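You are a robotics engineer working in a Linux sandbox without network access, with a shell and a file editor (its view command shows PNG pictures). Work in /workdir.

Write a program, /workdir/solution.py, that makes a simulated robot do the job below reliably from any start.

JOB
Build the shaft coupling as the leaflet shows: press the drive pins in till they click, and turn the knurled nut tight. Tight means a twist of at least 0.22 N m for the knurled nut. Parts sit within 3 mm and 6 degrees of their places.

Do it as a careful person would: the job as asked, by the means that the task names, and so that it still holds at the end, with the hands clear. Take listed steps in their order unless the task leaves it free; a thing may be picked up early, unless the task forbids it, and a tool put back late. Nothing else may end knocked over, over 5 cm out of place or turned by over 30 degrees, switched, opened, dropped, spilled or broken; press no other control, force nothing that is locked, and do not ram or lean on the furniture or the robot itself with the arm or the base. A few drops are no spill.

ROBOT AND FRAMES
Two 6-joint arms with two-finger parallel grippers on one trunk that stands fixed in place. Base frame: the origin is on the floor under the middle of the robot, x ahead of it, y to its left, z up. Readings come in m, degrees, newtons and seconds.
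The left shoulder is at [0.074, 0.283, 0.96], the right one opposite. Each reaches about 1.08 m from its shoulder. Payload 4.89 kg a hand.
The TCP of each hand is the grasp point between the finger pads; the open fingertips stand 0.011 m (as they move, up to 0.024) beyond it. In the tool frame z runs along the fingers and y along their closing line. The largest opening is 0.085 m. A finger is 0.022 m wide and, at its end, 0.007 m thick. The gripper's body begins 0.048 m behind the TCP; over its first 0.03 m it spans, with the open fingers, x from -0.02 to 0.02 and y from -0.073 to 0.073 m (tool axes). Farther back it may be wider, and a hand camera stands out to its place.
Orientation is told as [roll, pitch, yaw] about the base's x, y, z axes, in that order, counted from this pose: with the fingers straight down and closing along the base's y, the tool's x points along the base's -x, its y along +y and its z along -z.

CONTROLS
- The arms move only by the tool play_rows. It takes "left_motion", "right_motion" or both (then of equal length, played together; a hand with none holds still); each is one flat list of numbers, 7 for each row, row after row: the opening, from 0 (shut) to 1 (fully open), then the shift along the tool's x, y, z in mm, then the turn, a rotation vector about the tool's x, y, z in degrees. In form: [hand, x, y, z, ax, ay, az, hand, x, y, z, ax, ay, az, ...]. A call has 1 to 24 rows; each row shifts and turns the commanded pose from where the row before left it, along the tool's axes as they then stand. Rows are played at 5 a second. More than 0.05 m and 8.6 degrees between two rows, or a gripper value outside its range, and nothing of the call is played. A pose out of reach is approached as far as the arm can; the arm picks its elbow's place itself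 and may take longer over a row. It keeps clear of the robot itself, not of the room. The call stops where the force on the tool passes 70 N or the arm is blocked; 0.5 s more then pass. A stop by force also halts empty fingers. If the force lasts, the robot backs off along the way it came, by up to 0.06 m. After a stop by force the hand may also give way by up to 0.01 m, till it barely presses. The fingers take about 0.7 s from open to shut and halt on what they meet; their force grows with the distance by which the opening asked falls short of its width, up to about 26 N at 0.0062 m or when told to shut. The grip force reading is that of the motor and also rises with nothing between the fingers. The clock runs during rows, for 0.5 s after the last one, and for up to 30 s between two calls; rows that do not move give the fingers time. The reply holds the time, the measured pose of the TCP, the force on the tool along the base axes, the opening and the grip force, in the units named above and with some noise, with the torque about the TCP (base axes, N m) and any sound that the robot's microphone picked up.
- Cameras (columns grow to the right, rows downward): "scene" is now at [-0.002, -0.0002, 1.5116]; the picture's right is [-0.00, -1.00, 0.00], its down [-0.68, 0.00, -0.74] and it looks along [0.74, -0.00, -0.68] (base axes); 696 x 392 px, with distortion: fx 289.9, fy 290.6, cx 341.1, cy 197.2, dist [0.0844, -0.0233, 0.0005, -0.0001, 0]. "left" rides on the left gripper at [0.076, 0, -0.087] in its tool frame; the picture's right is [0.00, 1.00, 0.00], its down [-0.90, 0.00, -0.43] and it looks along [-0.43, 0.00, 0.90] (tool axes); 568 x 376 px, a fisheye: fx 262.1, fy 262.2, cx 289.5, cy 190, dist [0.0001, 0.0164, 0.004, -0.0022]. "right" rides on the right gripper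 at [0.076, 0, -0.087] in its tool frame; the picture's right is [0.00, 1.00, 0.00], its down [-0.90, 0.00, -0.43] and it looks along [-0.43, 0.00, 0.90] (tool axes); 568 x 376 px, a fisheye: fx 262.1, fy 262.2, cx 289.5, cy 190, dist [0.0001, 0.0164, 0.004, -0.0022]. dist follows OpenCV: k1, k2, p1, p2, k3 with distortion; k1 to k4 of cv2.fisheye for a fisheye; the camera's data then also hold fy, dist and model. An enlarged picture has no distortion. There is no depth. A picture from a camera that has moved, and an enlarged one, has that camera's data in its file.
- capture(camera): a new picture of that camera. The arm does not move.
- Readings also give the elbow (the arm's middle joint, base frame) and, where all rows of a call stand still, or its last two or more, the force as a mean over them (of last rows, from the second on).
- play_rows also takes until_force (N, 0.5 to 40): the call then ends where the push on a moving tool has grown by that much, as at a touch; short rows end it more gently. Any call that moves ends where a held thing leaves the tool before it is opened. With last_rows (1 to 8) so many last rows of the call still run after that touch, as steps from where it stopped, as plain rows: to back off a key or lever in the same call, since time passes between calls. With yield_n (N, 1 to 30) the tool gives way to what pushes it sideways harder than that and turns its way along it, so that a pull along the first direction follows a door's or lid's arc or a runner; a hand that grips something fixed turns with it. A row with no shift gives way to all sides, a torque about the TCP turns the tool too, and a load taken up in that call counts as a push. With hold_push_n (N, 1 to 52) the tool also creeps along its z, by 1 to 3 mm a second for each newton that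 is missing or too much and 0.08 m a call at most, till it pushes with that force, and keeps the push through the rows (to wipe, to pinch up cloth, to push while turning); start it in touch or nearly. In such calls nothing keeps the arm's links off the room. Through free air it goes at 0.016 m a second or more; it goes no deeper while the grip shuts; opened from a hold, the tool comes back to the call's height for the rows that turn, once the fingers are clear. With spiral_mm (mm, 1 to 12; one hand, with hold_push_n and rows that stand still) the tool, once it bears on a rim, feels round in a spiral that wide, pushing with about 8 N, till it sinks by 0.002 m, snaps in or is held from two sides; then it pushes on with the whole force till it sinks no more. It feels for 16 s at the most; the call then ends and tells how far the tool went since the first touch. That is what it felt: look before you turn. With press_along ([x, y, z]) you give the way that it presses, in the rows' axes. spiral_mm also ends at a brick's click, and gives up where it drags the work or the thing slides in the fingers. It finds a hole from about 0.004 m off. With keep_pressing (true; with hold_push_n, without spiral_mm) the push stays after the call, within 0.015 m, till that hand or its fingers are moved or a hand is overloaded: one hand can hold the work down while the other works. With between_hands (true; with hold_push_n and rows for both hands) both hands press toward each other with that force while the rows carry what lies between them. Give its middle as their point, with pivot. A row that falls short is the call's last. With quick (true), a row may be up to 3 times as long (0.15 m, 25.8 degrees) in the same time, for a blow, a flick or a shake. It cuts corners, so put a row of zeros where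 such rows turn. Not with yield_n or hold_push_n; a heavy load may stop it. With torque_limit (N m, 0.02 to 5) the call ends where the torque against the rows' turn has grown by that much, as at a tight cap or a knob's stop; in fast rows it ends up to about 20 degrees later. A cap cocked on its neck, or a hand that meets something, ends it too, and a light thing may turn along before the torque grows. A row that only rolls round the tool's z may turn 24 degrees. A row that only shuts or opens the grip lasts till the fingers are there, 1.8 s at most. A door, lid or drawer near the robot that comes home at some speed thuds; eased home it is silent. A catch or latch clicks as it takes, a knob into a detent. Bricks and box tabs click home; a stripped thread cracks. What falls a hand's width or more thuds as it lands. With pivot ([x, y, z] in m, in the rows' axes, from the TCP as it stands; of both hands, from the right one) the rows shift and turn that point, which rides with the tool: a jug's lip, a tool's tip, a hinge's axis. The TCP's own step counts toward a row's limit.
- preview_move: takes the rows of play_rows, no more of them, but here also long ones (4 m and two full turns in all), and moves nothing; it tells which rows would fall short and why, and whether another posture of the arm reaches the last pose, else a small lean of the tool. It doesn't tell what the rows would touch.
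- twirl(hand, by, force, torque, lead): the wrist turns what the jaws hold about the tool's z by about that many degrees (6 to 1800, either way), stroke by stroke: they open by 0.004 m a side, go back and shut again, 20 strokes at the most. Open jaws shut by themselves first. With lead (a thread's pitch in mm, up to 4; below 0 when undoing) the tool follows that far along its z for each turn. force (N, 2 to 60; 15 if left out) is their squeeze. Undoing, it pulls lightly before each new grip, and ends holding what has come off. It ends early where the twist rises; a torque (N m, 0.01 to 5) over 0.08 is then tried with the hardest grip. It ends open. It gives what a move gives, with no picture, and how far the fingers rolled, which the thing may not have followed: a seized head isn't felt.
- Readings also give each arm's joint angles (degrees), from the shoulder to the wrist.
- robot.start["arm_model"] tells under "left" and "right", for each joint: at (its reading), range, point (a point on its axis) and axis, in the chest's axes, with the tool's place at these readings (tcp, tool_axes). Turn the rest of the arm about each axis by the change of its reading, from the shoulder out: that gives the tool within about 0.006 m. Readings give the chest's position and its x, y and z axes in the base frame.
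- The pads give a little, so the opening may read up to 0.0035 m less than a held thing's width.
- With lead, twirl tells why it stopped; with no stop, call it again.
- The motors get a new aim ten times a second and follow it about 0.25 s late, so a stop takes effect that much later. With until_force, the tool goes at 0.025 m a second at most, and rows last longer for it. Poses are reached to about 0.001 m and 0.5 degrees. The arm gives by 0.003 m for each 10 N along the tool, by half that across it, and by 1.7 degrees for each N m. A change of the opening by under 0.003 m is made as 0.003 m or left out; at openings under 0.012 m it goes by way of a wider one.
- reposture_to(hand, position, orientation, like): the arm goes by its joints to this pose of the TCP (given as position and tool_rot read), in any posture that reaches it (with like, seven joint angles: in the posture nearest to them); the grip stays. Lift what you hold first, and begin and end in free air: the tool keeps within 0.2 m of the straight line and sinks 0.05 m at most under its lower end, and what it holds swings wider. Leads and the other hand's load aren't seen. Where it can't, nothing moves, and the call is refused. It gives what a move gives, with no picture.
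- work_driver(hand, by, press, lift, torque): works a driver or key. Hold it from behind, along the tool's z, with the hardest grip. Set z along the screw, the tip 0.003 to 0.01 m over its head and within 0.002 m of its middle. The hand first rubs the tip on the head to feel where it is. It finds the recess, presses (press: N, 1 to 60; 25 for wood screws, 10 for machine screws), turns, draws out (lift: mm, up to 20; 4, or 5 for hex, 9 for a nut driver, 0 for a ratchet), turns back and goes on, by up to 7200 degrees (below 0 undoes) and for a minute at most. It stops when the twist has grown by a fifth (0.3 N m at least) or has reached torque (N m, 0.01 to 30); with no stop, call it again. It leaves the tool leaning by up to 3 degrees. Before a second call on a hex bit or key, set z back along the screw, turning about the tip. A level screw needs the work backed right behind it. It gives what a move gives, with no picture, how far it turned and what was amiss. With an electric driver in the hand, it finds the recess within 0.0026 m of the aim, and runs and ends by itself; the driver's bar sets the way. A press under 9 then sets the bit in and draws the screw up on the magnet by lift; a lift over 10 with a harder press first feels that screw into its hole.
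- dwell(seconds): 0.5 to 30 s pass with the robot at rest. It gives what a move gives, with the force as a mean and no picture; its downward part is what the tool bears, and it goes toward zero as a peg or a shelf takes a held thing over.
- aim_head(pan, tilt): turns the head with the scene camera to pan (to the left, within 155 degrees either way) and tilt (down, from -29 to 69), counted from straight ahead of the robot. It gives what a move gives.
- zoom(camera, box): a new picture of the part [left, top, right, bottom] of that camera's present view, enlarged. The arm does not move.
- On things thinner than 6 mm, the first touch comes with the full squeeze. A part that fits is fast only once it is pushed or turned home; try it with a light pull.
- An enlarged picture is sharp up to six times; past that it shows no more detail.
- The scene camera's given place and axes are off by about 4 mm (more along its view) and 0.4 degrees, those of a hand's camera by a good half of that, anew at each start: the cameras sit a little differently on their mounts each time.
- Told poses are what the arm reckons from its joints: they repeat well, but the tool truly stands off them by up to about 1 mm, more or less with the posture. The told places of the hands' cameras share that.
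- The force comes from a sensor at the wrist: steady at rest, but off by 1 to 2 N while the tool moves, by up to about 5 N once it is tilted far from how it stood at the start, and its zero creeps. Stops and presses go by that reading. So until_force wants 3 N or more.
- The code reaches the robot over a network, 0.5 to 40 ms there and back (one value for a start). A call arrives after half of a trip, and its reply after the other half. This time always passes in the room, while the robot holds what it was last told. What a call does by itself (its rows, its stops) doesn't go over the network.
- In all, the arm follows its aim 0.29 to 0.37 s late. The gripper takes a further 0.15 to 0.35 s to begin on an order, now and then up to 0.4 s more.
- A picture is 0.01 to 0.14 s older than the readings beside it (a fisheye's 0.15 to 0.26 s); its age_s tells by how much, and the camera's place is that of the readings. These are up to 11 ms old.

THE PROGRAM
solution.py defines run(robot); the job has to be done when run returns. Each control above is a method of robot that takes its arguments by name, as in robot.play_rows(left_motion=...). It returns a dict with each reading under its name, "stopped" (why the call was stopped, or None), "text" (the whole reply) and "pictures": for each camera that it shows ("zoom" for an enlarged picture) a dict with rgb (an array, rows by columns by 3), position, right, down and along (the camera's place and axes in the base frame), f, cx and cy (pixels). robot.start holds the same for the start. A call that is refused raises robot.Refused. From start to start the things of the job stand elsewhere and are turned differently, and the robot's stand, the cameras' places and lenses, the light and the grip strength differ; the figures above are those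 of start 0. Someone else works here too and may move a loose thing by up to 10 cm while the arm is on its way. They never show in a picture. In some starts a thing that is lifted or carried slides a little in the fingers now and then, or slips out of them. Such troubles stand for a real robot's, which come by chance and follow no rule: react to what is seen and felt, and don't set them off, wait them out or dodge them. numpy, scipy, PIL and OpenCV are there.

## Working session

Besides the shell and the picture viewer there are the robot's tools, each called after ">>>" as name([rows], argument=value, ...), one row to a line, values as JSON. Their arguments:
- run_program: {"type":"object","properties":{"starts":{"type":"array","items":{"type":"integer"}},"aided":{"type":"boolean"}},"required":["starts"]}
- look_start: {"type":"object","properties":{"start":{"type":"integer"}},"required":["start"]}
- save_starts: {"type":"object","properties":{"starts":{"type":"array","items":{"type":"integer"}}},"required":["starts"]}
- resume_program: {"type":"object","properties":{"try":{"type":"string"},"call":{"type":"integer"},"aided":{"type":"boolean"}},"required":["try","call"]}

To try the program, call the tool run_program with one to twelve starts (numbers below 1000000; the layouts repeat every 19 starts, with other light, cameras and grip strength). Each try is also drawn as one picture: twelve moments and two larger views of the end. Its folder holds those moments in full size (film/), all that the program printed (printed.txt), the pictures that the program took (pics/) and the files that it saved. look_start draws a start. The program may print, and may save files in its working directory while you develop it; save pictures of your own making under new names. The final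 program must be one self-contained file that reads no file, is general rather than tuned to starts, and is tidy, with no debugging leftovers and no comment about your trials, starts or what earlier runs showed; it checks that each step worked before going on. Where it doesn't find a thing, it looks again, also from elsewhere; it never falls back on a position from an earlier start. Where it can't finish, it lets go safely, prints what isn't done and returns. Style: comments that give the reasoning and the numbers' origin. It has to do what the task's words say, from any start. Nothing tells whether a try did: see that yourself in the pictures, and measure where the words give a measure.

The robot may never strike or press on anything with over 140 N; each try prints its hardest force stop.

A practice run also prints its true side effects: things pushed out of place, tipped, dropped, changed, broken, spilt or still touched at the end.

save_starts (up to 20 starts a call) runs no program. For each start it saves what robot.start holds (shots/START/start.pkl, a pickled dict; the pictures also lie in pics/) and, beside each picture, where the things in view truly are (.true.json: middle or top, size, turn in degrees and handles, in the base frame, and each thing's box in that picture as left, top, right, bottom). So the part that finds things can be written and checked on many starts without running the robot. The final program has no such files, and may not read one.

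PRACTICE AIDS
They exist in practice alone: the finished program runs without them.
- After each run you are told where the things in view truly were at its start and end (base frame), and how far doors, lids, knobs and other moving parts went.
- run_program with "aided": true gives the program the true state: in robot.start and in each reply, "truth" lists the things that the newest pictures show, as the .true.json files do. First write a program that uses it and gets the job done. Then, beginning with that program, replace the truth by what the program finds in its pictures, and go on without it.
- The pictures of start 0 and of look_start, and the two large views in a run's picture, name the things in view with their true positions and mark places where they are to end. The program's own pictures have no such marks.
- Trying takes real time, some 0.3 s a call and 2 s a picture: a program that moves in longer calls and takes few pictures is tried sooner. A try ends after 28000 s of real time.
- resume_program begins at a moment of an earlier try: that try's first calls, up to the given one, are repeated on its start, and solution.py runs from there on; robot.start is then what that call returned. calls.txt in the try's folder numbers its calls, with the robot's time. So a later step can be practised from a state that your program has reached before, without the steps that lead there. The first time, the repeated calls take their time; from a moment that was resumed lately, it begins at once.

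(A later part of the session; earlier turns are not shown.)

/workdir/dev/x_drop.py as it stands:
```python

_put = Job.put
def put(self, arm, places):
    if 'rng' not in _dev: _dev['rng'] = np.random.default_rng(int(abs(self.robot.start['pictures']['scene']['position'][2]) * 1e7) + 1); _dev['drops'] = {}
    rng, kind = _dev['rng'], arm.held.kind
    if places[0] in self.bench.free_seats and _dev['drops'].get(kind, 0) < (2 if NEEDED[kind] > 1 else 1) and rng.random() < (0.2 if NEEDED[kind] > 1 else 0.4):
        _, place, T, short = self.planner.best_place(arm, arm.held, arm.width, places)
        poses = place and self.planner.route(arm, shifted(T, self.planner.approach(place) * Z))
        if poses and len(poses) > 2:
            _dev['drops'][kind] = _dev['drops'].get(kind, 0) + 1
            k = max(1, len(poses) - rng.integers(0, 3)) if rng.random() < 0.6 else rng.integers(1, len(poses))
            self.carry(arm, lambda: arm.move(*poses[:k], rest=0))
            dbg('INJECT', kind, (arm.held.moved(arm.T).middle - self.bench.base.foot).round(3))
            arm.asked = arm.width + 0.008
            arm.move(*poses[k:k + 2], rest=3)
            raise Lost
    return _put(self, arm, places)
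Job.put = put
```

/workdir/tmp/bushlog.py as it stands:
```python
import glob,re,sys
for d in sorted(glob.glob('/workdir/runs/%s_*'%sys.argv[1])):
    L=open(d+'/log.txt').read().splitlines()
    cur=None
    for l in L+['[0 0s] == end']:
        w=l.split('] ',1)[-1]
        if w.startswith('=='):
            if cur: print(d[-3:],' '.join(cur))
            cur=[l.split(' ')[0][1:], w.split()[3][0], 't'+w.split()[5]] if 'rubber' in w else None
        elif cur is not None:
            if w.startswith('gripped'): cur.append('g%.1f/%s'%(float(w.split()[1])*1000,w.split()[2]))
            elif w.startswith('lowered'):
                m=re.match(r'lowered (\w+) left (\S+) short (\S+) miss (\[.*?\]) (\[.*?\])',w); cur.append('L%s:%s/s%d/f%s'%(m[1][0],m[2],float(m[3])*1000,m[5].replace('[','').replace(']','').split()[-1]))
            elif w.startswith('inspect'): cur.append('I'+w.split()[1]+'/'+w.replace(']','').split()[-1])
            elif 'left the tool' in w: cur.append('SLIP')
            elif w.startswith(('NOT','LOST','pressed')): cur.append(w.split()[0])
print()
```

>>> run_program(starts=[210,211,212,213,214,215,216,217,218,219,220,221], aided=true)

```text
start 210: the program ran to its end; ended at 1095 s after 512 calls; force stops 0; side effects: none; picture: runs/022_start210/film.png
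truly, at the start (base frame, m): rubber bush middle [0.943, 0.178, 0.751], turned -158.0 degrees; rubber bush middle [0.648, -0.066, 0.751], turned -146.0 degrees; rubber bush middle [0.953, 0.044, 0.751], turned -54.0 degrees; rubber bush middle [0.642, 0.053, 0.751], turned 122.0 degrees; rubber bush middle [0.622, 0.223, 0.751], turned 119.0 degrees; rubber bush middle [0.727, 0.395, 0.751], turned -37.0 degrees; spacer ring middle [0.843, -0.323, 0.745], turned -91.0 degrees; hub flange middle [0.849, -0.205, 0.758], turned -21.0 degrees; collared bush middle [0.742, -0.418, 0.759], turned -158.0 degrees; thick washer middle [0.721, -0.257, 0.744], turned 48.0 degrees; drive pin middle [0.882, 0.132, 0.76], turned -134.0 degrees; drive pin middle [0.715, 0.09, 0.764], turned 13.0 degrees; drive pin middle [0.916, -0.041, 0.76], turned -143.0 degrees; drive pin middle [0.89, 0.068, 0.76], turned -128.0 degrees; drive pin middle [0.79, 0.429, 0.76], turned -141.0 degrees; drive pin middle [0.697, 0.254, 0.76], turned 94.0 degrees
truly, at the end (base frame, m): rubber bush middle [0.818, -0.021, 0.777], turned 173.0 degrees; rubber bush middle [0.742, -0.023, 0.777], turned -56.0 degrees; rubber bush middle [0.779, 0.044, 0.777], turned -67.0 degrees; rubber bush middle [0.818, 0.022, 0.777], turned 155.0 degrees; rubber bush middle [0.741, 0.021, 0.777], turned 143.0 degrees; rubber bush middle [0.781, -0.044, 0.777], turned -82.0 degrees; spacer ring middle [0.78, 0.0, 0.767], turned -43.0 degrees; hub flange middle [0.78, 0.0, 0.79], turned -29.0 degrees; collared bush middle [0.78, 0.0, 0.797], turned -66.0 degrees; thick washer middle [0.78, 0.0, 0.82], turned 46.0 degrees; drive pin middle [0.741, 0.021, 0.77], turned -103.0 degrees; drive pin middle [0.818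, 0.023, 0.77], turned 72.0 degrees; drive pin middle [0.818, -0.021, 0.77], turned -145.0 degrees; drive pin middle [0.742, -0.023, 0.77], turned -127.0 degrees; drive pin middle [0.781, -0.044, 0.77], turned 175.0 degrees; drive pin middle [0.779, 0.044, 0.77], turned 80.0 degrees
The coupling is built, and its nut has been turned to 0.33 N m.

start 211: the program ran to its end; ended at 1144 s after 580 calls; force stops 0; side effects: none; picture: runs/022_start211/film.png
truly, at the start (base frame, m): rubber bush middle [0.674, 0.058, 0.751], turned -47.0 degrees; rubber bush middle [0.991, 0.139, 0.751], turned -115.0 degrees; rubber bush middle [0.737, 0.077, 0.751], turned -88.0 degrees; rubber bush middle [0.809, 0.259, 0.751], turned -140.0 degrees; rubber bush middle [0.91, -0.108, 0.751], turned 87.0 degrees; rubber bush middle [0.912, 0.099, 0.751], turned 141.0 degrees; spacer ring middle [0.846, -0.425, 0.745], turned -58.0 degrees; hub flange middle [0.876, -0.275, 0.758], turned -99.0 degrees; collared bush middle [0.62, -0.136, 0.759], turned 57.0 degrees; thick washer middle [0.717, -0.363, 0.744], turned -26.0 degrees; drive pin middle [0.617, -0.069, 0.76], turned -82.0 degrees; drive pin middle [0.865, 0.253, 0.76], turned 107.0 degrees; drive pin middle [0.687, -0.217, 0.76], turned 60.0 degrees; drive pin middle [0.662, 0.242, 0.76], turned 71.0 degrees; drive pin middle [0.936, -0.005, 0.76], turned -24.0 degrees; drive pin middle [0.667, 0.337, 0.76], turned -112.0 degrees
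truly, at the end (base frame, m): rubber bush middle [0.818, -0.078, 0.777], turned -60.0 degrees; rubber bush middle [0.742, -0.122, 0.777], turned -131.0 degrees; rubber bush middle [0.78, -0.144, 0.777], turned -128.0 degrees; rubber bush middle [0.742, -0.078, 0.777], turned 165.0 degrees; rubber bush middle [0.818, -0.122, 0.777], turned 29.0 degrees; rubber bush middle [0.78, -0.056, 0.777], turned 37.0 degrees; spacer ring middle [0.78, -0.1, 0.767], turned -79.0 degrees; hub flange middle [0.78, -0.1, 0.79], turned -91.0 degrees; collared bush middle [0.78, -0.1, 0.797], turned 59.0 degrees; thick washer middle [0.78, -0.099, 0.82], turned -11.0 degrees; drive pin middle [0.818, -0.078, 0.77], turned -96.0 degrees; drive pin middle [0.78, -0.056, 0.77], turned 76.0 degrees; drive pin middle [0.78, -0.144, 0.77], turned 105.0 degrees; drive pin middle [0.742, -0.078, 0.77], turned 85.0 degrees; drive pin middle [0.742, -0.122, 0.77], turned -23.0 degrees; drive pin middle [0.818, -0.122, 0.77], turned 72.0 degrees
The coupling is built, and its nut has been turned to 0.33 N m.

start 212: the program ran to its end; ended at 1050 s after 504 calls; force stops 0; side effects: none; picture: runs/022_start212/film.png
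truly, at the start (base frame, m): rubber bush middle [0.689, 0.102, 0.751], turned 64.0 degrees; rubber bush middle [0.637, 0.031, 0.751], turned 65.0 degrees; rubber bush middle [0.881, 0.083, 0.751], turned -39.0 degrees; rubber bush middle [0.881, -0.03, 0.751], turned -155.0 degrees; rubber bush middle [0.642, -0.014, 0.751], turned 63.0 degrees; rubber bush middle [0.961, -0.111, 0.751], turned -150.0 degrees; spacer ring middle [0.73, -0.208, 0.745], turned 27.0 degrees; hub flange middle [0.874, -0.246, 0.758], turned -4.0 degrees; collared bush middle [0.746, -0.309, 0.759], turned -57.0 degrees; thick washer middle [0.666, -0.277, 0.744], turned 163.0 degrees; drive pin middle [0.93, -0.02, 0.76], turned -137.0 degrees; drive pin middle [0.913, 0.02, 0.748], turned 89.0 degrees; drive pin middle [0.956, 0.194, 0.76], turned 170.0 degrees; drive pin middle [0.914, 0.265, 0.76], turned -3.0 degrees; drive pin middle [0.779, 0.094, 0.747], turned 160.0 degrees; drive pin middle [0.743, 0.297, 0.76], turned 174.0 degrees
truly, at the end (base frame, m): rubber bush middle [0.78, -0.006, 0.777], turned 64.0 degrees; rubber bush middle [0.818, -0.028, 0.777], turned 123.0 degrees; rubber bush middle [0.78, -0.094, 0.777], turned -52.0 degrees; rubber bush middle [0.818, -0.072, 0.777], turned 172.0 degrees; rubber bush middle [0.742, -0.028, 0.777], turned 49.0 degrees; rubber bush middle [0.742, -0.072, 0.777], turned -150.0 degrees; spacer ring middle [0.78, -0.05, 0.767], turned 45.0 degrees; hub flange middle [0.78, -0.05, 0.79], turned -31.0 degrees; collared bush middle [0.78, -0.05, 0.797], turned -34.0 degrees; thick washer middle [0.78, -0.051, 0.82], turned 178.0 degrees; drive pin middle [0.78, -0.094, 0.77], turned -123.0 degrees; drive pin middle [0.742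, -0.072, 0.77], turned 25.0 degrees; drive pin middle [0.78, -0.006, 0.77], turned 125.0 degrees; drive pin middle [0.818, -0.072, 0.77], turned 72.0 degrees; drive pin middle [0.742, -0.028, 0.77], turned 27.0 degrees; drive pin middle [0.818, -0.028, 0.77], turned 68.0 degrees
The coupling is built, and its nut has been turned to 0.33 N m.

start 213: the program ran to its end; ended at 762 s after 427 calls; force stops 0; side effects: none; picture: runs/022_start213/film.png
truly, at the start (base frame, m): rubber bush middle [0.926, 0.232, 0.751], turned 95.0 degrees; rubber bush middle [0.638, -0.046, 0.751], turned 137.0 degrees; rubber bush middle [0.618, 0.191, 0.751], turned 121.0 degrees; rubber bush middle [0.907, 0.138, 0.751], turned 137.0 degrees; rubber bush middle [0.822, 0.359, 0.751], turned -73.0 degrees; rubber bush middle [0.644, 0.371, 0.751], turned 136.0 degrees; spacer ring middle [0.659, -0.188, 0.745], turned -171.0 degrees; hub flange middle [0.862, -0.267, 0.758], turned 161.0 degrees; collared bush middle [0.827, -0.123, 0.759], turned -178.0 degrees; thick washer middle [0.643, -0.343, 0.744], turned 14.0 degrees; drive pin middle [0.878, 0.397, 0.76], turned -12.0 degrees; drive pin middle [0.708, 0.22, 0.76], turned 59.0 degrees; drive pin middle [0.939, 0.067, 0.76], turned 156.0 degrees; drive pin middle [0.931, -0.113, 0.76], turned 147.0 degrees; drive pin middle [0.95, 0.024, 0.76], turned -33.0 degrees; drive pin middle [0.731, 0.292, 0.76], turned 8.0 degrees
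truly, at the end (base frame, m): rubber bush middle [0.741, -0.022, 0.777], turned -6.0 degrees; rubber bush middle [0.798, -0.016, 0.772], turned 105.0 degrees; rubber bush middle [0.816, 0.023, 0.78], turned 94.0 degrees; rubber bush middle [0.741, 0.022, 0.777], turned 113.0 degrees; rubber bush middle [0.78, -0.044, 0.777], turned -102.0 degrees; rubber bush middle [0.778, 0.045, 0.777], turned 106.0 degrees; spacer ring middle [0.659, -0.188, 0.745], turned -171.0 degrees; hub flange middle [0.862, -0.267, 0.758], turned 161.0 degrees; collared bush middle [0.827, -0.123, 0.759], turned -178.0 degrees; thick washer middle [0.643, -0.343, 0.744], turned 14.0 degrees; drive pin middle [0.741, 0.022, 0.77], turned -27.0 degrees; drive pin middle [0.817, 0.023, 0.773], turned -135.0 degrees; drive pin middle [0.778, 0.044, 0.77], turned 157.0 degrees; drive pin middle [0.78, -0.044, 0.77], turned 180.0 degrees; drive pin middle [0.741, -0.022, 0.77], turned -30.0 degrees; drive pin middle [0.817, -0.021, 0.77], turned -6.0 degrees
Stopped: Unfinished('no rubber bush is to be seen where a hand can take it')
Not done: 1 x rubber bush, 1 x spacer ring, 1 x hub flange, 1 x collared bush, 1 x thick washer, 1 x knurled nut

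start 214: the program ran to its end; ended at 6000 s after 970 calls; force stops 0; side effects: none; picture: runs/022_start214/film.png
truly, at the start (base frame, m): rubber bush middle [0.621, 0.007, 0.751], turned -76.0 degrees; rubber bush middle [0.62, 0.057, 0.751], turned -73.0 degrees; rubber bush middle [0.911, -0.046, 0.751], turned -106.0 degrees; rubber bush middle [0.815, 0.183, 0.751], turned 101.0 degrees; rubber bush middle [0.736, 0.322, 0.751], turned 130.0 degrees; rubber bush middle [0.932, 0.166, 0.751], turned -67.0 degrees; spacer ring middle [0.819, -0.368, 0.745], turned -157.0 degrees; hub flange middle [0.792, -0.188, 0.758], turned -108.0 degrees; collared bush middle [0.65, -0.252, 0.759], turned -53.0 degrees; thick washer middle [0.669, -0.331, 0.744], turned 92.0 degrees; drive pin middle [0.601, 0.184, 0.76], turned 88.0 degrees; drive pin middle [0.935, 0.1, 0.76], turned 46.0 degrees; drive pin middle [0.64, 0.232, 0.76], turned -91.0 degrees; drive pin middle [0.645, 0.429, 0.76], turned -165.0 degrees; drive pin middle [0.669, 0.022, 0.76], turned -82.0 degrees; drive pin middle [0.643, 0.379, 0.76], turned 162.0 degrees
truly, at the end (base frame, m): rubber bush middle [0.819, 0.072, 0.777], turned -79.0 degrees; rubber bush middle [0.742, 0.029, 0.777], turned -74.0 degrees; rubber bush middle [0.779, 0.006, 0.777], turned -87.0 degrees; rubber bush middle [0.781, 0.094, 0.777], turned 166.0 degrees; rubber bush middle [0.742, 0.072, 0.777], turned 117.0 degrees; rubber bush middle [0.818, 0.028, 0.777], turned -153.0 degrees; spacer ring middle [0.781, 0.05, 0.767], turned -160.0 degrees; hub flange middle [0.78, 0.05, 0.79], turned -92.0 degrees; collared bush middle [0.78, 0.05, 0.797], turned -43.0 degrees; thick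 washer middle [0.78, 0.05, 0.82], turned 47.0 degrees; drive pin middle [0.78, 0.094, 0.77], turned 44.0 degrees; drive pin middle [0.742, 0.072, 0.77], turned 46.0 degrees; drive pin middle [0.742, 0.028, 0.77], turned -61.0 degrees; drive pin middle [0.818, 0.028, 0.77], turned 15.0 degrees; drive pin middle [0.818, 0.072, 0.77], turned -128.0 degrees; drive pin middle [0.78, 0.006, 0.77], turned -8.0 degrees
Stopped: Unfinished('a knurled nut would not go in')
Not done: 1 x knurled nut

start 215: the program ran to its end; ended at 1403 s after 667 calls; force stops 0; side effects: none; picture: runs/022_start215/film.png
truly, at the start (base frame, m): rubber bush middle [0.859, 0.454, 0.751], turned -87.0 degrees; rubber bush middle [0.731, 0.017, 0.751], turned 134.0 degrees; rubber bush middle [1.024, 0.055, 0.751], turned 167.0 degrees; rubber bush middle [0.941, 0.411, 0.751], turned -101.0 degrees; rubber bush middle [0.717, 0.08, 0.751], turned -97.0 degrees; rubber bush middle [0.729, 0.261, 0.751], turned 159.0 degrees; spacer ring middle [0.893, -0.273, 0.745], turned 72.0 degrees; hub flange middle [0.918, -0.157, 0.758], turned -101.0 degrees; collared bush middle [0.758, -0.074, 0.759], turned 179.0 degrees; thick washer middle [0.748, -0.324, 0.744], turned -178.0 degrees; drive pin middle [1.031, -0.026, 0.76], turned 132.0 degrees; drive pin middle [0.901, 0.422, 0.76], turned 3.0 degrees; drive pin middle [1.028, 0.307, 0.76], turned -154.0 degrees; drive pin middle [0.774, 0.207, 0.76], turned 40.0 degrees; drive pin middle [0.72, 0.158, 0.76], turned 21.0 degrees; drive pin middle [0.737, 0.351, 0.76], turned -146.0 degrees
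truly, at the end (base frame, m): rubber bush middle [0.842, 0.028, 0.777], turned -75.0 degrees; rubber bush middle [0.918, 0.072, 0.778], turned -69.0 degrees; rubber bush middle [0.842, 0.072, 0.777], turned 172.0 degrees; rubber bush middle [0.88, 0.094, 0.777], turned -97.0 degrees; rubber bush middle [0.918, 0.028, 0.777], turned -142.0 degrees; rubber bush middle [0.88, 0.006, 0.777], turned 164.0 degrees; spacer ring middle [0.88, 0.05, 0.767], turned 69.0 degrees; hub flange middle [0.88, 0.05, 0.79], turned -90.0 degrees; collared bush middle [0.88, 0.05, 0.797], turned -167.0 degrees; thick washer middle [0.88, 0.05, 0.82], turned -136.0 degrees; drive pin middle [0.842, 0.028, 0.77], turned 178.0 degrees; drive pin middle [0.88, 0.094, 0.77], turned -71.0 degrees; drive pin middle [0.842, 0.072, 0.77], turned -169.0 degrees; drive pin middle [0.918, 0.072, 0.771], turned 115.0 degrees; drive pin middle [0.918, 0.028, 0.77], turned -9.0 degrees; drive pin middle [0.88, 0.006, 0.77], turned -161.0 degrees
The coupling is built, and its nut has been turned to 0.33 N m.

start 216: the program ran to its end; ended at 779 s after 450 calls; force stops 0; side effects: none; picture: runs/022_start216/film.png
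truly, at the start (base frame, m): rubber bush middle [0.592, 0.111, 0.751], turned -92.0 degrees; rubber bush middle [0.648, 0.063, 0.751], turned -56.0 degrees; rubber bush middle [0.702, 0.089, 0.751], turned 11.0 degrees; rubber bush middle [0.707, 0.163, 0.751], turned 75.0 degrees; rubber bush middle [0.958, -0.051, 0.751], turned 142.0 degrees; rubber bush middle [0.84, 0.359, 0.751], turned 11.0 degrees; spacer ring middle [0.614, -0.147, 0.745], turned 114.0 degrees; hub flange middle [0.891, -0.237, 0.758], turned -166.0 degrees; collared bush middle [0.661, -0.212, 0.759], turned 18.0 degrees; thick washer middle [0.644, -0.469, 0.744], turned -6.0 degrees; drive pin middle [0.829, 0.097, 0.76], turned -53.0 degrees; drive pin middle [0.747, 0.294, 0.76], turned -91.0 degrees; drive pin middle [0.62, 0.244, 0.76], turned 165.0 degrees; drive pin middle [0.914, 0.155, 0.76], turned 60.0 degrees; drive pin middle [0.744, 0.092, 0.76], turned -122.0 degrees; drive pin middle [0.956, 0.238, 0.76], turned -81.0 degrees
truly, at the end (base frame, m): rubber bush middle [0.742, -0.227, 0.75], turned -135.0 degrees; rubber bush middle [0.802, -0.086, 0.772], turned -4.0 degrees; rubber bush middle [0.818, -0.028, 0.777], turned 83.0 degrees; rubber bush middle [0.78, -0.006, 0.777], turned 4.0 degrees; rubber bush middle [0.742, -0.072, 0.777], turned 139.0 degrees; rubber bush middle [0.742, -0.028, 0.777], turned -16.0 degrees; spacer ring middle [0.614, -0.147, 0.745], turned 114.0 degrees; hub flange middle [0.891, -0.237, 0.758], turned -166.0 degrees; collared bush middle [0.661, -0.212, 0.759], turned 18.0 degrees; thick washer middle [0.644, -0.469, 0.744], turned -6.0 degrees; drive pin middle [0.781, -0.095, 0.771], turned -37.0 degrees; drive pin middle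 [0.78, -0.006, 0.77], turned -151.0 degrees; drive pin middle [0.742, -0.072, 0.77], turned 90.0 degrees; drive pin middle [0.818, -0.028, 0.77], turned 46.0 degrees; drive pin middle [0.818, -0.072, 0.77], turned 176.0 degrees; drive pin middle [0.742, -0.028, 0.77], turned -102.0 degrees
Stopped: Unfinished('there is no room to set the rubber bush down')
Not done: 1 x rubber bush, 1 x spacer ring, 1 x hub flange, 1 x collared bush, 1 x thick washer, 1 x knurled nut

start 217: the program ran to its end; ended at 1793 s after 816 calls; force stops 0; side effects: none; picture: runs/022_start217/film.png
truly, at the start (base frame, m): rubber bush middle [0.664, 0.319, 0.751], turned -45.0 degrees; rubber bush middle [0.647, 0.368, 0.751], turned 134.0 degrees; rubber bush middle [0.637, 0.155, 0.751], turned 89.0 degrees; rubber bush middle [0.712, 0.31, 0.751], turned 100.0 degrees; rubber bush middle [0.748, 0.518, 0.751], turned 83.0 degrees; rubber bush middle [0.67, 0.429, 0.751], turned -22.0 degrees; spacer ring middle [0.639, 0.001, 0.745], turned 92.0 degrees; hub flange middle [0.843, -0.177, 0.758], turned -86.0 degrees; collared bush middle [0.675, -0.273, 0.759], turned 39.0 degrees; thick washer middle [0.818, -0.057, 0.744], turned -62.0 degrees; drive pin middle [0.693, 0.263, 0.76], turned 135.0 degrees; drive pin middle [0.738, 0.184, 0.764], turned 167.0 degrees; drive pin middle [0.952, 0.357, 0.76], turned -66.0 degrees; drive pin middle [0.892, 0.226, 0.76], turned -97.0 degrees; drive pin middle [0.609, 0.24, 0.76], turned 21.0 degrees; drive pin middle [0.624, 0.064, 0.76], turned 111.0 degrees
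truly, at the end (base frame, m): rubber bush middle [0.78, 0.056, 0.777], turned -61.0 degrees; rubber bush middle [0.78, 0.144, 0.777], turned 157.0 degrees; rubber bush middle [0.742, 0.122, 0.777], turned 74.0 degrees; rubber bush middle [0.819, 0.077, 0.777], turned 102.0 degrees; rubber bush middle [0.819, 0.122, 0.777], turned 66.0 degrees; rubber bush middle [0.742, 0.078, 0.777], turned -44.0 degrees; spacer ring middle [0.78, 0.1, 0.767], turned 165.0 degrees; hub flange middle [0.78, 0.1, 0.79], turned -90.0 degrees; collared bush middle [0.781, 0.102, 0.824], turned 64.0 degrees; thick washer middle [0.818, -0.057, 0.744], turned -62.0 degrees; drive pin middle [0.818, 0.078, 0.77], turned 120.0 degrees; drive pin middle [0.742, 0.078, 0.77], turned 106.0 degrees; drive pin middle [0.742, 0.122, 0.77], turned -81.0 degrees; drive pin middle [0.78, 0.144, 0.77], turned -112.0 degrees; drive pin middle [0.78, 0.056, 0.77], turned -24.0 degrees; drive pin middle [0.818, 0.122, 0.77], turned 111.0 degrees
Stopped: Unfinished('a collared bush would not go in')
Not done: 1 x collared bush, 1 x thick washer, 1 x knurled nut

start 218: the program ran to its end; ended at 1206 s after 667 calls; force stops 0; side effects: none; picture: runs/022_start218/film.png
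truly, at the start (base frame, m): rubber bush middle [0.646, 0.357, 0.751], turned -166.0 degrees; rubber bush middle [0.788, 0.131, 0.751], turned -137.0 degrees; rubber bush middle [0.693, 0.133, 0.751], turned 138.0 degrees; rubber bush middle [0.798, 0.426, 0.751], turned 113.0 degrees; rubber bush middle [0.705, 0.339, 0.751], turned -5.0 degrees; rubber bush middle [0.737, 0.296, 0.751], turned 142.0 degrees; spacer ring middle [0.672, -0.159, 0.745], turned 134.0 degrees; hub flange middle [0.706, -0.422, 0.758], turned 79.0 degrees; collared bush middle [0.638, 0.037, 0.759], turned -141.0 degrees; thick washer middle [0.811, -0.212, 0.744], turned -10.0 degrees; drive pin middle [0.888, 0.122, 0.76], turned -55.0 degrees; drive pin middle [0.721, 0.221, 0.76], turned 77.0 degrees; drive pin middle [0.939, 0.246, 0.76], turned 133.0 degrees; drive pin middle [0.838, 0.129, 0.76], turned -106.0 degrees; drive pin middle [0.927, 0.035, 0.76], turned 167.0 degrees; drive pin middle [0.753, 0.185, 0.76], turned -73.0 degrees
truly, at the end (base frame, m): rubber bush middle [0.742, 0.022, 0.777], turned 164.0 degrees; rubber bush middle [0.78, -0.044, 0.777], turned -114.0 degrees; rubber bush middle [0.818, 0.022, 0.777], turned 113.0 degrees; rubber bush middle [0.818, -0.022, 0.777], turned 97.0 degrees; rubber bush middle [0.78, 0.044, 0.777], turned 149.0 degrees; rubber bush middle [0.742, -0.022, 0.777], turned 111.0 degrees; spacer ring middle [0.78, 0.0, 0.767], turned 120.0 degrees; hub flange middle [0.792, -0.061, 0.8], turned 65.0 degrees; collared bush middle [0.638, 0.037, 0.759], turned -141.0 degrees; thick washer middle [0.879, -0.21, 0.744], turned 8.0 degrees; drive pin middle [0.818, 0.022, 0.77], turned -100.0 degrees; drive pin middle [0.742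, -0.022, 0.77], turned 79.0 degrees; drive pin middle [0.742, 0.022, 0.77], turned 124.0 degrees; drive pin middle [0.78, -0.044, 0.77], turned -154.0 degrees; drive pin middle [0.78, 0.044, 0.77], turned 167.0 degrees; drive pin middle [0.818, -0.022, 0.77], turned -88.0 degrees
Stopped: Unfinished('a hub flange would not go in')
Not done: 1 x hub flange, 1 x collared bush, 1 x thick washer, 1 x knurled nut

start 219: the program ran to its end; ended at 1064 s after 512 calls; force stops 0; side effects: none; picture: runs/022_start219/film.png
truly, at the start (base frame, m): rubber bush middle [0.894, 0.087, 0.751], turned 102.0 degrees; rubber bush middle [0.623, -0.047, 0.751], turned 50.0 degrees; rubber bush middle [0.767, 0.295, 0.751], turned 154.0 degrees; rubber bush middle [0.641, 0.144, 0.751], turned 76.0 degrees; rubber bush middle [0.794, 0.381, 0.751], turned 128.0 degrees; rubber bush middle [0.968, 0.134, 0.751], turned 34.0 degrees; spacer ring middle [0.848, -0.414, 0.745], turned -8.0 degrees; hub flange middle [0.883, -0.255, 0.758], turned 179.0 degrees; collared bush middle [0.638, -0.106, 0.759], turned -142.0 degrees; thick washer middle [0.691, -0.255, 0.744], turned -43.0 degrees; drive pin middle [0.828, 0.306, 0.747], turned -154.0 degrees; drive pin middle [0.784, 0.089, 0.76], turned 69.0 degrees; drive pin middle [0.702, 0.241, 0.76], turned -131.0 degrees; drive pin middle [0.726, 0.097, 0.76], turned 10.0 degrees; drive pin middle [0.948, -0.024, 0.76], turned 176.0 degrees; drive pin middle [0.924, -0.07, 0.76], turned -37.0 degrees
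truly, at the end (base frame, m): rubber bush middle [0.818, -0.072, 0.777], turned 38.0 degrees; rubber bush middle [0.78, -0.094, 0.777], turned 0.0 degrees; rubber bush middle [0.78, -0.006, 0.777], turned 134.0 degrees; rubber bush middle [0.818, -0.028, 0.777], turned 0.0 degrees; rubber bush middle [0.742, -0.072, 0.777], turned 154.0 degrees; rubber bush middle [0.742, -0.028, 0.777], turned 23.0 degrees; spacer ring middle [0.78, -0.05, 0.767], turned 49.0 degrees; hub flange middle [0.781, -0.05, 0.79], turned -151.0 degrees; collared bush middle [0.78, -0.05, 0.797], turned -143.0 degrees; thick washer middle [0.78, -0.05, 0.82], turned -35.0 degrees; drive pin middle [0.818, -0.072, 0.77], turned -49.0 degrees; drive pin middle [0.818, -0.028, 0.77], turned 9.0 degrees; drive pin middle [0.78, -0.006, 0.77], turned -160.0 degrees; drive pin middle [0.78, -0.094, 0.77], turned -6.0 degrees; drive pin middle [0.742, -0.072, 0.77], turned 176.0 degrees; drive pin middle [0.742, -0.028, 0.77], turned -78.0 degrees
The coupling is built, and its nut has been turned to 0.33 N m.

start 220: the program ran to its end; ended at 783 s after 513 calls; force stops 0; side effects: none; picture: runs/022_start220/film.png
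truly, at the start (base frame, m): rubber bush middle [0.645, 0.161, 0.751], turned 48.0 degrees; rubber bush middle [0.846, 0.251, 0.751], turned -111.0 degrees; rubber bush middle [1.024, 0.353, 0.751], turned -8.0 degrees; rubber bush middle [0.976, 0.332, 0.751], turned -54.0 degrees; rubber bush middle [0.685, 0.094, 0.751], turned 101.0 degrees; rubber bush middle [0.692, 0.396, 0.751], turned -178.0 degrees; spacer ring middle [0.786, -0.043, 0.745], turned -22.0 degrees; hub flange middle [0.927, -0.118, 0.758], turned -22.0 degrees; collared bush middle [0.999, 0.111, 0.759], turned -114.0 degrees; thick washer middle [0.664, -0.151, 0.744], turned -11.0 degrees; drive pin middle [0.746, 0.376, 0.76], turned 108.0 degrees; drive pin middle [0.723, 0.239, 0.76], turned -8.0 degrees; drive pin middle [0.688, 0.168, 0.76], turned 128.0 degrees; drive pin middle [0.782, 0.282, 0.76], turned -6.0 degrees; drive pin middle [0.704, 0.326, 0.76], turned -38.0 degrees; drive pin middle [0.919, 0.516, 0.76], turned -68.0 degrees
truly, at the end (base frame, m): rubber bush middle [0.83, 0.056, 0.777], turned 65.0 degrees; rubber bush middle [0.792, 0.078, 0.777], turned -131.0 degrees; rubber bush middle [0.792, 0.122, 0.777], turned -15.0 degrees; rubber bush middle [0.87, 0.08, 0.795], turned -100.0 degrees; rubber bush middle [0.83, 0.144, 0.777], turned 112.0 degrees; rubber bush middle [0.868, 0.123, 0.777], turned 179.0 degrees; spacer ring middle [0.786, -0.043, 0.745], turned -22.0 degrees; hub flange middle [0.927, -0.118, 0.758], turned -22.0 degrees; collared bush middle [0.999, 0.111, 0.759], turned -114.0 degrees; thick washer middle [0.664, -0.151, 0.744], turned -11.0 degrees; drive pin middle [0.83, 0.056, 0.77], turned 64.0 degrees; drive pin middle [0.868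, 0.122, 0.77], turned 35.0 degrees; drive pin middle [0.792, 0.078, 0.77], turned 173.0 degrees; drive pin middle [0.868, 0.078, 0.77], turned 9.0 degrees; drive pin middle [0.83, 0.144, 0.77], turned -53.0 degrees; drive pin middle [0.792, 0.122, 0.77], turned -83.0 degrees
Stopped: Unfinished('a rubber bush would not go in')
Not done: 1 x rubber bush, 1 x spacer ring, 1 x hub flange, 1 x collared bush, 1 x thick washer, 1 x knurled nut

start 221: the program ran to its end; ended at 913 s after 535 calls; force stops 0; side effects: none; picture: runs/022_start221/film.png
truly, at the start (base frame, m): rubber bush middle [0.664, 0.245, 0.751], turned 91.0 degrees; rubber bush middle [0.814, 0.249, 0.751], turned -179.0 degrees; rubber bush middle [0.946, 0.088, 0.751], turned -76.0 degrees; rubber bush middle [0.958, 0.205, 0.751], turned 29.0 degrees; rubber bush middle [0.781, 0.457, 0.751], turned 155.0 degrees; rubber bush middle [0.963, 0.442, 0.751], turned -82.0 degrees; spacer ring middle [0.691, 0.165, 0.745], turned -15.0 degrees; hub flange middle [0.883, -0.096, 0.758], turned -130.0 degrees; collared bush middle [0.793, -0.304, 0.759], turned 138.0 degrees; thick washer middle [0.884, -0.308, 0.744], turned -161.0 degrees; drive pin middle [0.723, 0.41, 0.76], turned 105.0 degrees; drive pin middle [0.951, 0.248, 0.76], turned -128.0 degrees; drive pin middle [0.79, 0.335, 0.76], turned -170.0 degrees; drive pin middle [0.99, 0.163, 0.76], turned -62.0 degrees; drive pin middle [0.824, 0.502, 0.76], turned -76.0 degrees; drive pin middle [0.694, 0.093, 0.747], turned -112.0 degrees
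truly, at the end (base frame, m): rubber bush middle [0.831, 0.144, 0.777], turned 98.0 degrees; rubber bush middle [0.794, 0.078, 0.777], turned -177.0 degrees; rubber bush middle [0.794, 0.122, 0.777], turned -75.0 degrees; rubber bush middle [0.87, 0.078, 0.777], turned 57.0 degrees; rubber bush middle [0.831, 0.056, 0.778], turned 92.0 degrees; rubber bush middle [0.87, 0.122, 0.777], turned -70.0 degrees; spacer ring middle [0.831, 0.1, 0.767], turned -40.0 degrees; hub flange middle [0.832, 0.1, 0.79], turned -150.0 degrees; collared bush middle [0.812, -0.351, 0.759], turned -126.0 degrees; thick washer middle [0.884, -0.308, 0.744], turned -161.0 degrees; drive pin middle [0.869, 0.122, 0.77], turned 90.0 degrees; drive pin middle [0.869, 0.078, 0.77], turned 128.0 degrees; drive pin middle [0.831, 0.144, 0.77], turned -139.0 degrees; drive pin middle [0.793, 0.122, 0.77], turned -62.0 degrees; drive pin middle [0.793, 0.078, 0.77], turned -76.0 degrees; drive pin middle [0.831, 0.056, 0.771], turned -88.0 degrees
Stopped: Unfinished('a collared bush would not go in')
Not done: 1 x collared bush, 1 x thick washer, 1 x knurled nut
```

```bash
cd /workdir && python3 tmp/bushlog.py 022 | cut -c1-130 | grep -v " LF:[-0-9.]*/s[0-9]*/f[-0-9.]* I0.[89][0-9]/[-0-9.]*$" ; python3 tmp/bushlog.py 022 | wc -l; grep -h "] force" runs/022_*/log.txt | awk '{print $4}' | sort -n | tr '\n' ' '; echo; grep -c INJECT runs/022_*/log.txt | tr '\n' ' '
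```

```text
210 224 l t0 g20.4/1.7 LT:0.2/s0/f0.9 I0.93/0.
210 280 l t0 g20.4/4.4 LOST
211 262 r t0 g20.4/1.8 LOST
211 291 r t10 g23.9/10.8 LT:21.9/s0/f-0.2 LT:21.0/s0/f-0.6 LT:20.1/s0/f0.3 I0.34/25.3 I0.18/1.4 I0.11/-2.6 I0.23/-0.5 I0.25/1.6
211 352 r t10 g24.4/13.3
211 370 r t-50 g19.9/1.3 LOST I0.08/-1.8 I0.33/-0.3 I0.23/1.5
211 396 r t-20 g19.9/1.4
213 290 l t0 g20.3/1.7 LOST I0.14/-3.3
213 326 l t10 g20.3/4.9 SLIP LOST I0.13/-3.1
213 352 l t10 g20.8/3.0
213 367 r t-50 g20.0/1.4 LOST I0.05/-2.3
213 396 l t0 I0.08/-3.2 I0.07/-3.2
214 290 l t0 g20.6/0.7 LOST
214 307 l t0 g20.3/0.0 LF:-0.6/s0/f-0.1 I0.59/22.4 I0.43/21.8
214 344 l t10
214 348 l t10 g20.3/0.8 LOST
214 371 l t10
214 374 l t0
214 377 l t10
214 380 l t0 I0.55/23.4 I0.36/27. I0.13/13.4 I0.13/-2.8 I0.57/22.5 I0.57/24.4 I0.17/1.7 I0.14/1.1 I0.50/21.8 I0.61/21.8 I0.36/27.3
214 420 l t0 g20.3/2.4 LT:18.5/s4/f0.7 LT:18.6/s4/f0.6 LT:18.1/s4/f2.3 I0.77/12. I0.66/10.1 I0.85/12.3 I0.24/3.3 I0.15/13.2 I0.12/
214 461 l t-30 g21.3/4.3
215 243 l t10 g20.4/1.9 LOST
215 277 l t10 g20.4/1.3 LOST I0.49/5. I0.11/-4.3 I0.39/6.8 I0.20/0.4 I0.52/5.2 I0.12/-4.3 I0.37/4.9 I0.21/0.7 I0.19/0.6 I0.51/0.3 
215 344 l t10 I0.50/0.4 I0.14/-4.3
215 360 l t10 I0.49/-0.2 I0.14/-4.4
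215 376 l t10 I0.51/0.2 I0.12/-4.9
215 392 l t-10
215 397 l t-10 g21.1/3.7
215 416 l t10 g20.4/3.9
215 430 l t-50 g20.4/0.2 LOST
215 469 l t10 g19.7/0.0 LOST
216 273 r t0 g20.9/2.8 LT:17.4/s0/f-0.3 LT:14.2/s0/f0.1 LF:-0.7/s0/f0.2 I0.44/-3. I0.38/-0.9
216 328 r t-30 I0.25/6.2
216 345 r t0 g19.6/0.1 LOST I0.26/6.4
216 370 r t0 g20.0/0.1 LOST I0.06/-1.2
216 395 r t-40 g20.4/2.0 LOST
216 408 r t-95 g20.4/0.4
216 422 r t-50 g20.0/1.7 LOST
216 435 r t70 g20.4/0.3
217 220 l t0 SLIP g20.8/3.1 LT:9.3/s0/f0.7 LT:8.6/s0/f0.4 LT:7.6/s0/f0.6 I0.95/-0.6
217 253 l t0 g20.0/2.1 LT:-0.5/s0/f0.3 I0.96/-0.1
217 302 l t0 g20.5/1.4 LOST I0.64/20.3 I0.11/-3. I0.61/20.3 I0.66/27.5 I0.09/-2.6
218 280 l t0 SLIP g20.8/2.7 LT:14.6/s0/f0.5 LT:0.6/s0/f1.7 I0.56/2.1 I0.66/0.9 I0.16/0.2 I0.20/1.1 I0.26/-2.2 I0.11/-2.3 I0.19/-0.
218 335 r t0
218 337 r t-10 g21.1/3.7
218 379 l t0 g20.8/2.3 LOST
218 396 l t-50 g20.5/0.2 LOST
219 279 l t0 g20.4/1.2 LT:0.7/s0/f0.9 I0.97/0.2
219 330 l t10 g20.4/0.8 LT:0.0/s0/f0.3 I0.89/0.4
220 207 l t10 g20.5/0.9 LOST
220 235 l t10 g20.1/0.1 LOST
220 265 l t-10 I0.16/1.4 I0.26/-0.4 I0.14/1.2 I0.24/-2.7 I0.44/22.2
220 282 l t10 g19.8/0.0 LOST
220 326 l t0 g20.5/4.0 LT:19.5/s0/f-1. LT:19.8/s0/f0.3 LT:19.2/s0/f0.3 I0.95/-0.2
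220 413 l t-10 g19.8/0.0 LOST I0.55/19.2
220 438 l t20
220 441 l t-80
220 444 l t0 I0.56/19.1
220 460 l t10
220 463 l t10 g20.1/0.0 LOST I0.55/19. I0.53/18.7
220 502 l t10
220 505 l t10
220 508 l t10
221 155 l t10
221 182 l t0 SLIP g20.3/1.7 LF:0.4/s0/f2.5 I0.96/2.7 I0.96/2.8 I0.16/2.1 I0.26/-0.2 I0.14/0.5 I0.97/3.4 I0.15/1.3
221 230 l t0 g20.3/1.4 LF:0.4/s0/f2.4 I0.96/2.7 I0.96/2.4

130
0.0 0.1 0.1 0.1 0.1 0.2 0.5 0.6 0.7 0.8 0.8 0.8 0.9 0.9 0.9 1.0 1.1 1.1 1.1 1.1 1.1 1.1 1.2 1.2 1.2 1.2 1.2 1.2 1.3 1.3 1.3 1.3 1.3 1.3 1.3 1.3 1.4 1.4 1.4 1.4 1.4 1.4 1.4 1.4 1.4 1.5 1.5 1.5 1.5 1.5 1.6 1.6 1.6 1.6 1.6 1.6 1.6 1.7 1.7 1.7 1.7 1.8 1.8 1.8 1.8 1.9 1.9 1.9 1.9 1.9 2.0 2.0 2.0 2.0 2.0 2.1 2.1 2.1 2.1 2.1 2.2 2.2 2.2 2.3 2.3 2.3 2.3 2.3 2.3 2.4 2.4 2.4 2.4 2.4 2.5 2.5 2.5 2.5 2.6 2.6 2.6 2.6 2.7 2.7 2.7 2.7 2.7 2.7 2.8 2.8 2.8 2.8 2.8 2.9 2.9 2.9 3.1 3.2 3.3 3.4 3.8 4.1 5.3 6.0 6.2 6.9 7.4 12.8 
runs/022_start210/log.txt:4 runs/022_start211/log.txt:4 runs/022_start212/log.txt:1 runs/022_start213/log.txt:2 runs/022_start214/log.txt:5 runs/022_start215/log.txt:3 runs/022_start216/log.txt:1 runs/022_start217/log.txt:5 runs/022_start218/log.txt:4 runs/022_start219/log.txt:4 runs/022_start220/log.txt:2 runs/022_start221/log.txt:3 
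```

```bash
cd /workdir; python3 dev/summary.py 22 > tmp/s22.txt; sed -n '/start214/,/start215/p' tmp/s22.txt | grep -v "stopped in row 1 " | grep -v "inspect 0.[0-3]" | cut -c1-170 | sed -n '1,110p'
```

```text
##### 022_start214 layout 5  Stopped: Unfinished('a knurled nut would not go in') | Not done: 1 x knurled nut
   [61 122s] == drive pin left tilt 0 cost 0.3 [0.647 0.428 0.7
     [69 140s] INJECT drive pin [0.018 0.022 0.135]
     [70 142s] * play_rows ['heard: thud'] []
     [70 142s] LOST at [0.818 0.028 0.919]
     [75 150s] around [4, 6, 1, 1, 1, 1, 1] [] strange []
     [85 158s] scene [4, 6, 1, 1, 1, 1, 1] [] strange []
     [88 167s] inspect -0.02 [ 0.2 -0. 3.8]
     [88 167s] find [5, 6, 1, 1, 1, 1, 1] [('drive pin',  ([0.741, 0.032, 0.782]),  ([0.02, 0.13, 0.99]))] strange []
   [88 167s] == drive pin left tilt 0 cost 0.4 [0.741 0.032 0.7
     [90 176s] not there
     [91 176s] around [4, 6, 1, 1, 1, 1, 1] [] strange [ ([0.76, 0.13, 0.75])]
     [101 184s] scene [4, 6, 1, 1, 1, 1, 1] [] strange []
     [104 192s] find [4, 6, 1, 1, 1, 1, 1] [] strange []
     [106 204s] find [5, 6, 1, 1, 1, 1, 1] [('drive pin',  ([0.812, 0.082, 0.769]),  ([ 0.14, 0.99, -0.08]))] strange []
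     [106 204s] == drive pin left tilt -30 cost 6.9 [0.812 0.082 0.769] SPOT [0.715 0.22 0.74 ]
   [123 245s] == drive pin left tilt 0 cost 0.3 [0.645 0.378 0.
     [131 260s] INJECT drive pin [-0.111 0.259 0.135]
     [132 262s] * play_rows ['heard: thud'] []
     [132 262s] LOST at [0.685 0.262 0.92 ]
     [137 270s] around [5, 6, 1, 1, 1, 1, 1] [('drive pin',  ([0.681, 0.225, 0.748]),  ([-0.03, -1. , -0.09]))] strange []
     [137 270s] == drive pin right tilt -50 cost 7.0 [0.681 0.225 0.748] 
   [290 539s] == rubber bush left tilt 0 cost 0.8 [0.815 0.182 
     [301 557s] INJECT rubber bush [0.005 0.057 0.052]
     [302 559s] LOST at [0.78 0.093 0.833]
     [307 567s] around [0, 4, 1, 1, 1, 1, 1] [] strange []
   [307 567s] == rubber bush left tilt 0 cost 0.7 [0.796 0.195 
     [309 569s] sight 0.40 [0.795 0.195 0.751] [-0.6 0.7 0. ] [0. 0. 1.] ('err',  ([0.2, 0.2, 1.3]))
     [318 583s] held 0.47 [-0.5 0. 1.6] [ 0. 14.6 0. ]
     [327 596s] inspect 0.59 [ 0.4 0.1 22.4]
     [327 596s] TAMP
     [334 606s] inspect 0.43 [ 0.3 0.1 21.8]
     [344 612s] scene [0, 4, 1, 1, 1, 1, 1] [] strange []
   [344 612s] == rubber bush left tilt 10 cost 4.1 [0.829 0.103
     [347 623s] not there
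     [348 623s] around [0, 4, 1, 1, 1, 1, 1] [] strange []
   [348 623s] == rubber bush left tilt 10 cost 1.6 [0.932 0.165
     [365 649s] INJECT rubber bush [0.038 0.022 0.054]
     [366 650s] LOST at [0.819 0.072 0.834]
     [371 659s] around [0, 4, 1, 1, 1, 1, 1] [] strange []
   [371 659s] == rubber bush left tilt 10 cost 3.1 [0.795 0.12 
     [373 664s] sight 0.01 [0.794 0.12 0.755] [0. 0. 0.] [0. 0. 1.] ('err',  ([ 13.5, 25.2, -44.7]))
     [373 664s] not there
     [374 664s] around [0, 4, 1, 1, 1, 1, 1] [] strange []
   [374 664s] == rubber bush left tilt 0 cost 1.1 [0.792 0.128 
     [376 668s] not there
     [377 668s] around [0, 4, 1, 1, 1, 1, 1] [('rubber bush',  ([0.782, 0.12 , 0.755]),  ([-1. , 0.05, 0. ]))] strange []
   [377 668s] == rubber bush left tilt 10 cost 2.8 [0.841 0.085
     [379 674s] sight -0.09 [0.84 0.084 0.755] [0. 0. 0.] [0. 0. 1.] ('err',  ([ 19.3, 11.4, -39.8]))
     [379 674s] not there
     [380 674s] around [0, 4, 1, 1, 1, 1, 1] [('rubber bush',  ([0.782, 0.12 , 0.755]),  ([-1. , 0.05, 0. ]))] strange [ ([0.8 , 0.14, 0.75])]
   [380 674s] == rubber bush left tilt 0 cost 1.0 [0.846 0.093 
     [382 678s] not there
     [383 678s] around [0, 3, 1, 1, 1, 1, 1] [('rubber bush',  ([0.782, 0.12 , 0.755]),  ([-1. , 0.05, 0. ]))] strange [ ([0.85, 0.09, 0.75])]
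     [393 686s] scene [0, 3, 1, 1, 1, 1, 1] [] strange []
     [396 695s] inspect 0.55 [-0.3 0.3 23.4]
     [396 695s] find [0, 3, 1, 1, 1, 1, 1] [('rubber bush',  ([0.822, 0.073, 0.794]),  ([0.26, 0.15, 0.95]))] strange [ ([0.86, 0.07, 0.75]),  ([0.83, 0.11, 0.75])]
     [398 709s] inspect 0.57 [ 0.4 -0.1 22.5]
     [398 709s] inspect 0.57 [ 0.4 -0. 24.4]
     [398 709s] find [0, 4, 1, 1, 1, 1, 1] [('rubber bush',  ([0.822, 0.073, 0.794]),  ([0.26, 0.15, 0.95])), ('rubber bush',  ([0.785, 0.126, 0.755]),  ([-0.87, 0.49, 0.
     [398 709s] TAMP
     [405 720s] inspect 0.50 [ 0.4 -0.1 21.8]
     [415 728s] scene [0, 3, 1, 1, 1, 1, 1] [] strange []
     [418 737s] inspect 0.61 [ 0.3 0.3 21.8]
     [418 737s] find [0, 3, 1, 1, 1, 1, 1] [('rubber bush',  ([0.821, 0.073, 0.795]),  ([0.27, 0.12, 0.96]))] strange [ ([0.86, 0.07, 0.75]),  ([0.83, 0.11, 0.75])]
     [420 750s] inspect 0.55 [ 0.4 -0. 21.4]
     [420 750s] inspect 0.59 [ 0.4 -0. 24.4]
     [420 750s] find [0, 4, 1, 1, 1, 1, 1] [('rubber bush',  ([0.821, 0.073, 0.795]),  ([0.27, 0.12, 0.96]))] strange []
   [420 750s] == rubber bush left tilt 0 cost 1.0 [0.821 0.073 
     [428 765s] held 0.85 [-0.7 0.3 -6.5] [-0. 4.7 -0. ]
     [439 779s] inspect 0.77 [ 0.4 -0.2 12. ]
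     [439 779s] TAMP
     [446 789s] inspect 0.66 [ 0.3 -0.1 10.1]
     [456 796s] scene [0, 2, 1, 1, 1, 1, 1] [] strange [ ([0.83, 0.09, 0.75])]
     [459 805s] inspect 0.85 [-0. -0.3 12.3]
     [459 805s] find [0, 3, 1, 1, 1, 1, 1] [('rubber bush',  ([0.826, 0.07 , 0.776]),  ([-0.06, 0.01, 1. ]))] strange [ ([0.85, 0.06, 0.75])]
     [461 815s] find [0, 4, 1, 1, 1, 1, 1] [('rubber bush',  ([0.826, 0.07 , 0.776]),  ([-0.06, 0.01, 1. ])), ('rubber bush',  ([0.804, 0.084, 0.773]),  ([-0.63, -0.78, -
     [461 815s] == rubber bush left tilt -30 cost 10.0 [0.804 0.084 0.773] SPOT [0.726 0.232 0.751]
   [476 852s] == rubber bush left tilt 0 cost 0.7 [0.826 0.07  
     [485 868s] held 0.44 [ 6.9 -0.4 -8.4] [-0.1 22.8 -0. ]
     [487 875s] held 0.86 [ 4.3 0.3 -6.5] [-1.2 -0.8 0.5]
     [496 889s] == rubber bush left tilt -50 cost 5.6 [0.715 0.235 0.751] 
   [623 1113s] == knurled nut right tilt 0 cost 0.7 [ 0.652 -0.
     [633 1130s] INJECT knurled nut [-0.014 -0.019 0.095]
     [634 1132s] LOST at [0.782 0.05 0.88 ]
     [639 1140s] around [0, 0, 0, 0, 0, 0, 1] [('knurled nut',  ([ 0.746, -0.023, 0.761]),  ([-0.6, -0.8, 0. ]))] strange []
     [639 1140s] == knurled nut right tilt -40 cost 4.6 [ 0.746 -0.023 0.761] SPOT [ 0.655 -0.125 0.74 ]
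     [648 1156s] held 0.75 [-2.4 -0.6 4.2] [-0.1 1.3 -0.1]
   [657 1168s] == knurled nut right tilt 0 cost 0.7 [ 0.655 -0.
     [693 1845s] scene [0, 0, 0, 0, 0, 0, 1] [] strange []
   [693 1845s] == knurled nut left tilt 0 cost 3.2 [0.881 0.056
     [696 1855s] not there
     [697 1855s] around [0, 0, 0, 0, 0, 0, 0] [] strange []
     [707 1863s] scene [0, 0, 0, 0, 0, 0, 0] [] strange []
     [710 1871s] inspect 0.41 [-0.4 -0.3 -2.2]
     [710 1871s] find [0, 0, 0, 0, 0, 0, 1] [('knurled nut',  ([0.778, 0.05 , 0.837]),  ([0.01, 0.01, 1. ]))] strange [ ([0.79, 0.12, 0.75])]
   [710 1871s] == knurled nut left tilt 0 cost 0.5 [0.778 0.05 
     [719 1944s] twirl -710.0 it has come off its thread and is still held
     [722 1947s] held 0.65 [-0.5 -0.1 3.9] [-0.2 -0.7 0. ]
     [740 2605s] inspect 0.67 [ 0.1 -0.1 -2.1]
     [750 2612s] scene [0, 0, 0, 0, 0, 0, 0] [] strange [ ([0.77, 0.12, 0.75])]
     [753 2621s] find [0, 0, 0, 0, 0, 0, 0] [] strange [ ([0.79, 0.12, 0.75])]
     [755 2629s] find [0, 0, 0, 0, 0, 0, 1] [('knurled nut',  ([0.813, 0.132, 0.804]),  ([0.79, 0. , 0.61]))] strange [ ([0.8 , 0.12, 0.75])]
     [755 2629s] == knurled nut left tilt 0 cost 7.5 [0.813 0.132 0.804] SPOT [0.708 0.233 0.757]
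     [757 2642s] no plan after sight
     [757 2642s] == knurled nut left tilt -20 cost 9.3 [0.82 0.128 0.809] SPOT [0.708 0.233 0.757]
     [759 2653s] not there
     [760 2653s] around [0, 0, 0, 0, 0, 0, 2] [('knurled nut',  ([ 0.73 , -0.11 , 0.757]),  ([0.03, 1. , 0. ]))] strange [ ([0.82, 0.1 , 0.75])]
     [760 2653s] == knurled nut left tilt 60 cost 5.7 [ 0.73 -0.11 0.757] SPOT [ 0.661 -0.13 0.757]
     [763 2663s] not there
```

```bash
cd /workdir && grep -n "twirl\|lowered" runs/022_start214/log.txt | sed -n '/\[6[6-9][0-9] /,$p' | cut -c1-150 | head -16; cut -c1-900 runs/022_start214/texts.txt | grep -v "^$" | grep -n "twirl\|roll\|stop" | sed -n '1,12p' | cut -c1-260; grep "twirl" runs/022_start210/log.txt; ls runs/022_start214/v06[6-9]*.jpg runs/022_start214/v07[0-4]*.jpg
```

```text
318:[670 1188s] lowered False left 0.5 short 0.0 miss [-0.  -0.3] [-0.4  0.   2.5] 
319:[671 1254s] twirl 1080.0 None
320:[672 1318s] twirl 910.0 None
321:[673 1384s] twirl 900.0 None
322:[674 1448s] twirl 900.0 None
323:[675 1512s] twirl 900.0 None
324:[676 1576s] twirl 900.0 None
325:[677 1640s] twirl 900.0 None
326:[678 1704s] twirl 900.0 None
327:[679 1769s] twirl 900.0 None
328:[680 1834s] twirl 900.0 None
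342:[719 1944s] twirl -710.0 it has come off its thread and is still held
346:[727 1954s] lowered False left 0.4 short 0.0 miss [ 0.1 -0.3] [-1.4  0.1  4. ] 
347:[728 2021s] twirl 1080.0 None
348:[729 2087s] twirl 990.0 None
349:[730 2151s] twirl 900.0 None
23:fingers rolled: 1080.0
47:fingers rolled: 910.0
71:fingers rolled: 900.0
95:fingers rolled: 900.0
119:fingers rolled: 900.0
143:fingers rolled: 900.0
167:fingers rolled: 900.0
191:fingers rolled: 900.0
215:fingers rolled: 900.0
239:fingers rolled: 900.0
261:fingers rolled: -710.0
263:stopped: it has come off its thread and is still held
[496 913s] twirl -332.0 it has come off its thread and is still held
[505 991s] twirl 1080.0 None
[506 1059s] twirl 1000.0 None
[507 1084s] twirl 81.0 the twist at the wrist rose to the torque asked for
runs/022_start214/v0667_held.jpg
runs/022_start214/v0668_over.jpg
runs/022_start214/v0683_inspect.jpg
runs/022_start214/v0693_scene.jpg
runs/022_start214/v0696_sight.jpg
runs/022_start214/v0697_around.jpg
runs/022_start214/v0707_scene.jpg
runs/022_start214/v0710_find.jpg
runs/022_start214/v0712_sight.jpg
runs/022_start214/v0722_held.jpg
runs/022_start214/v0724_held.jpg
runs/022_start214/v0725_over.jpg
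runs/022_start214/v0740_inspect.jpg
```

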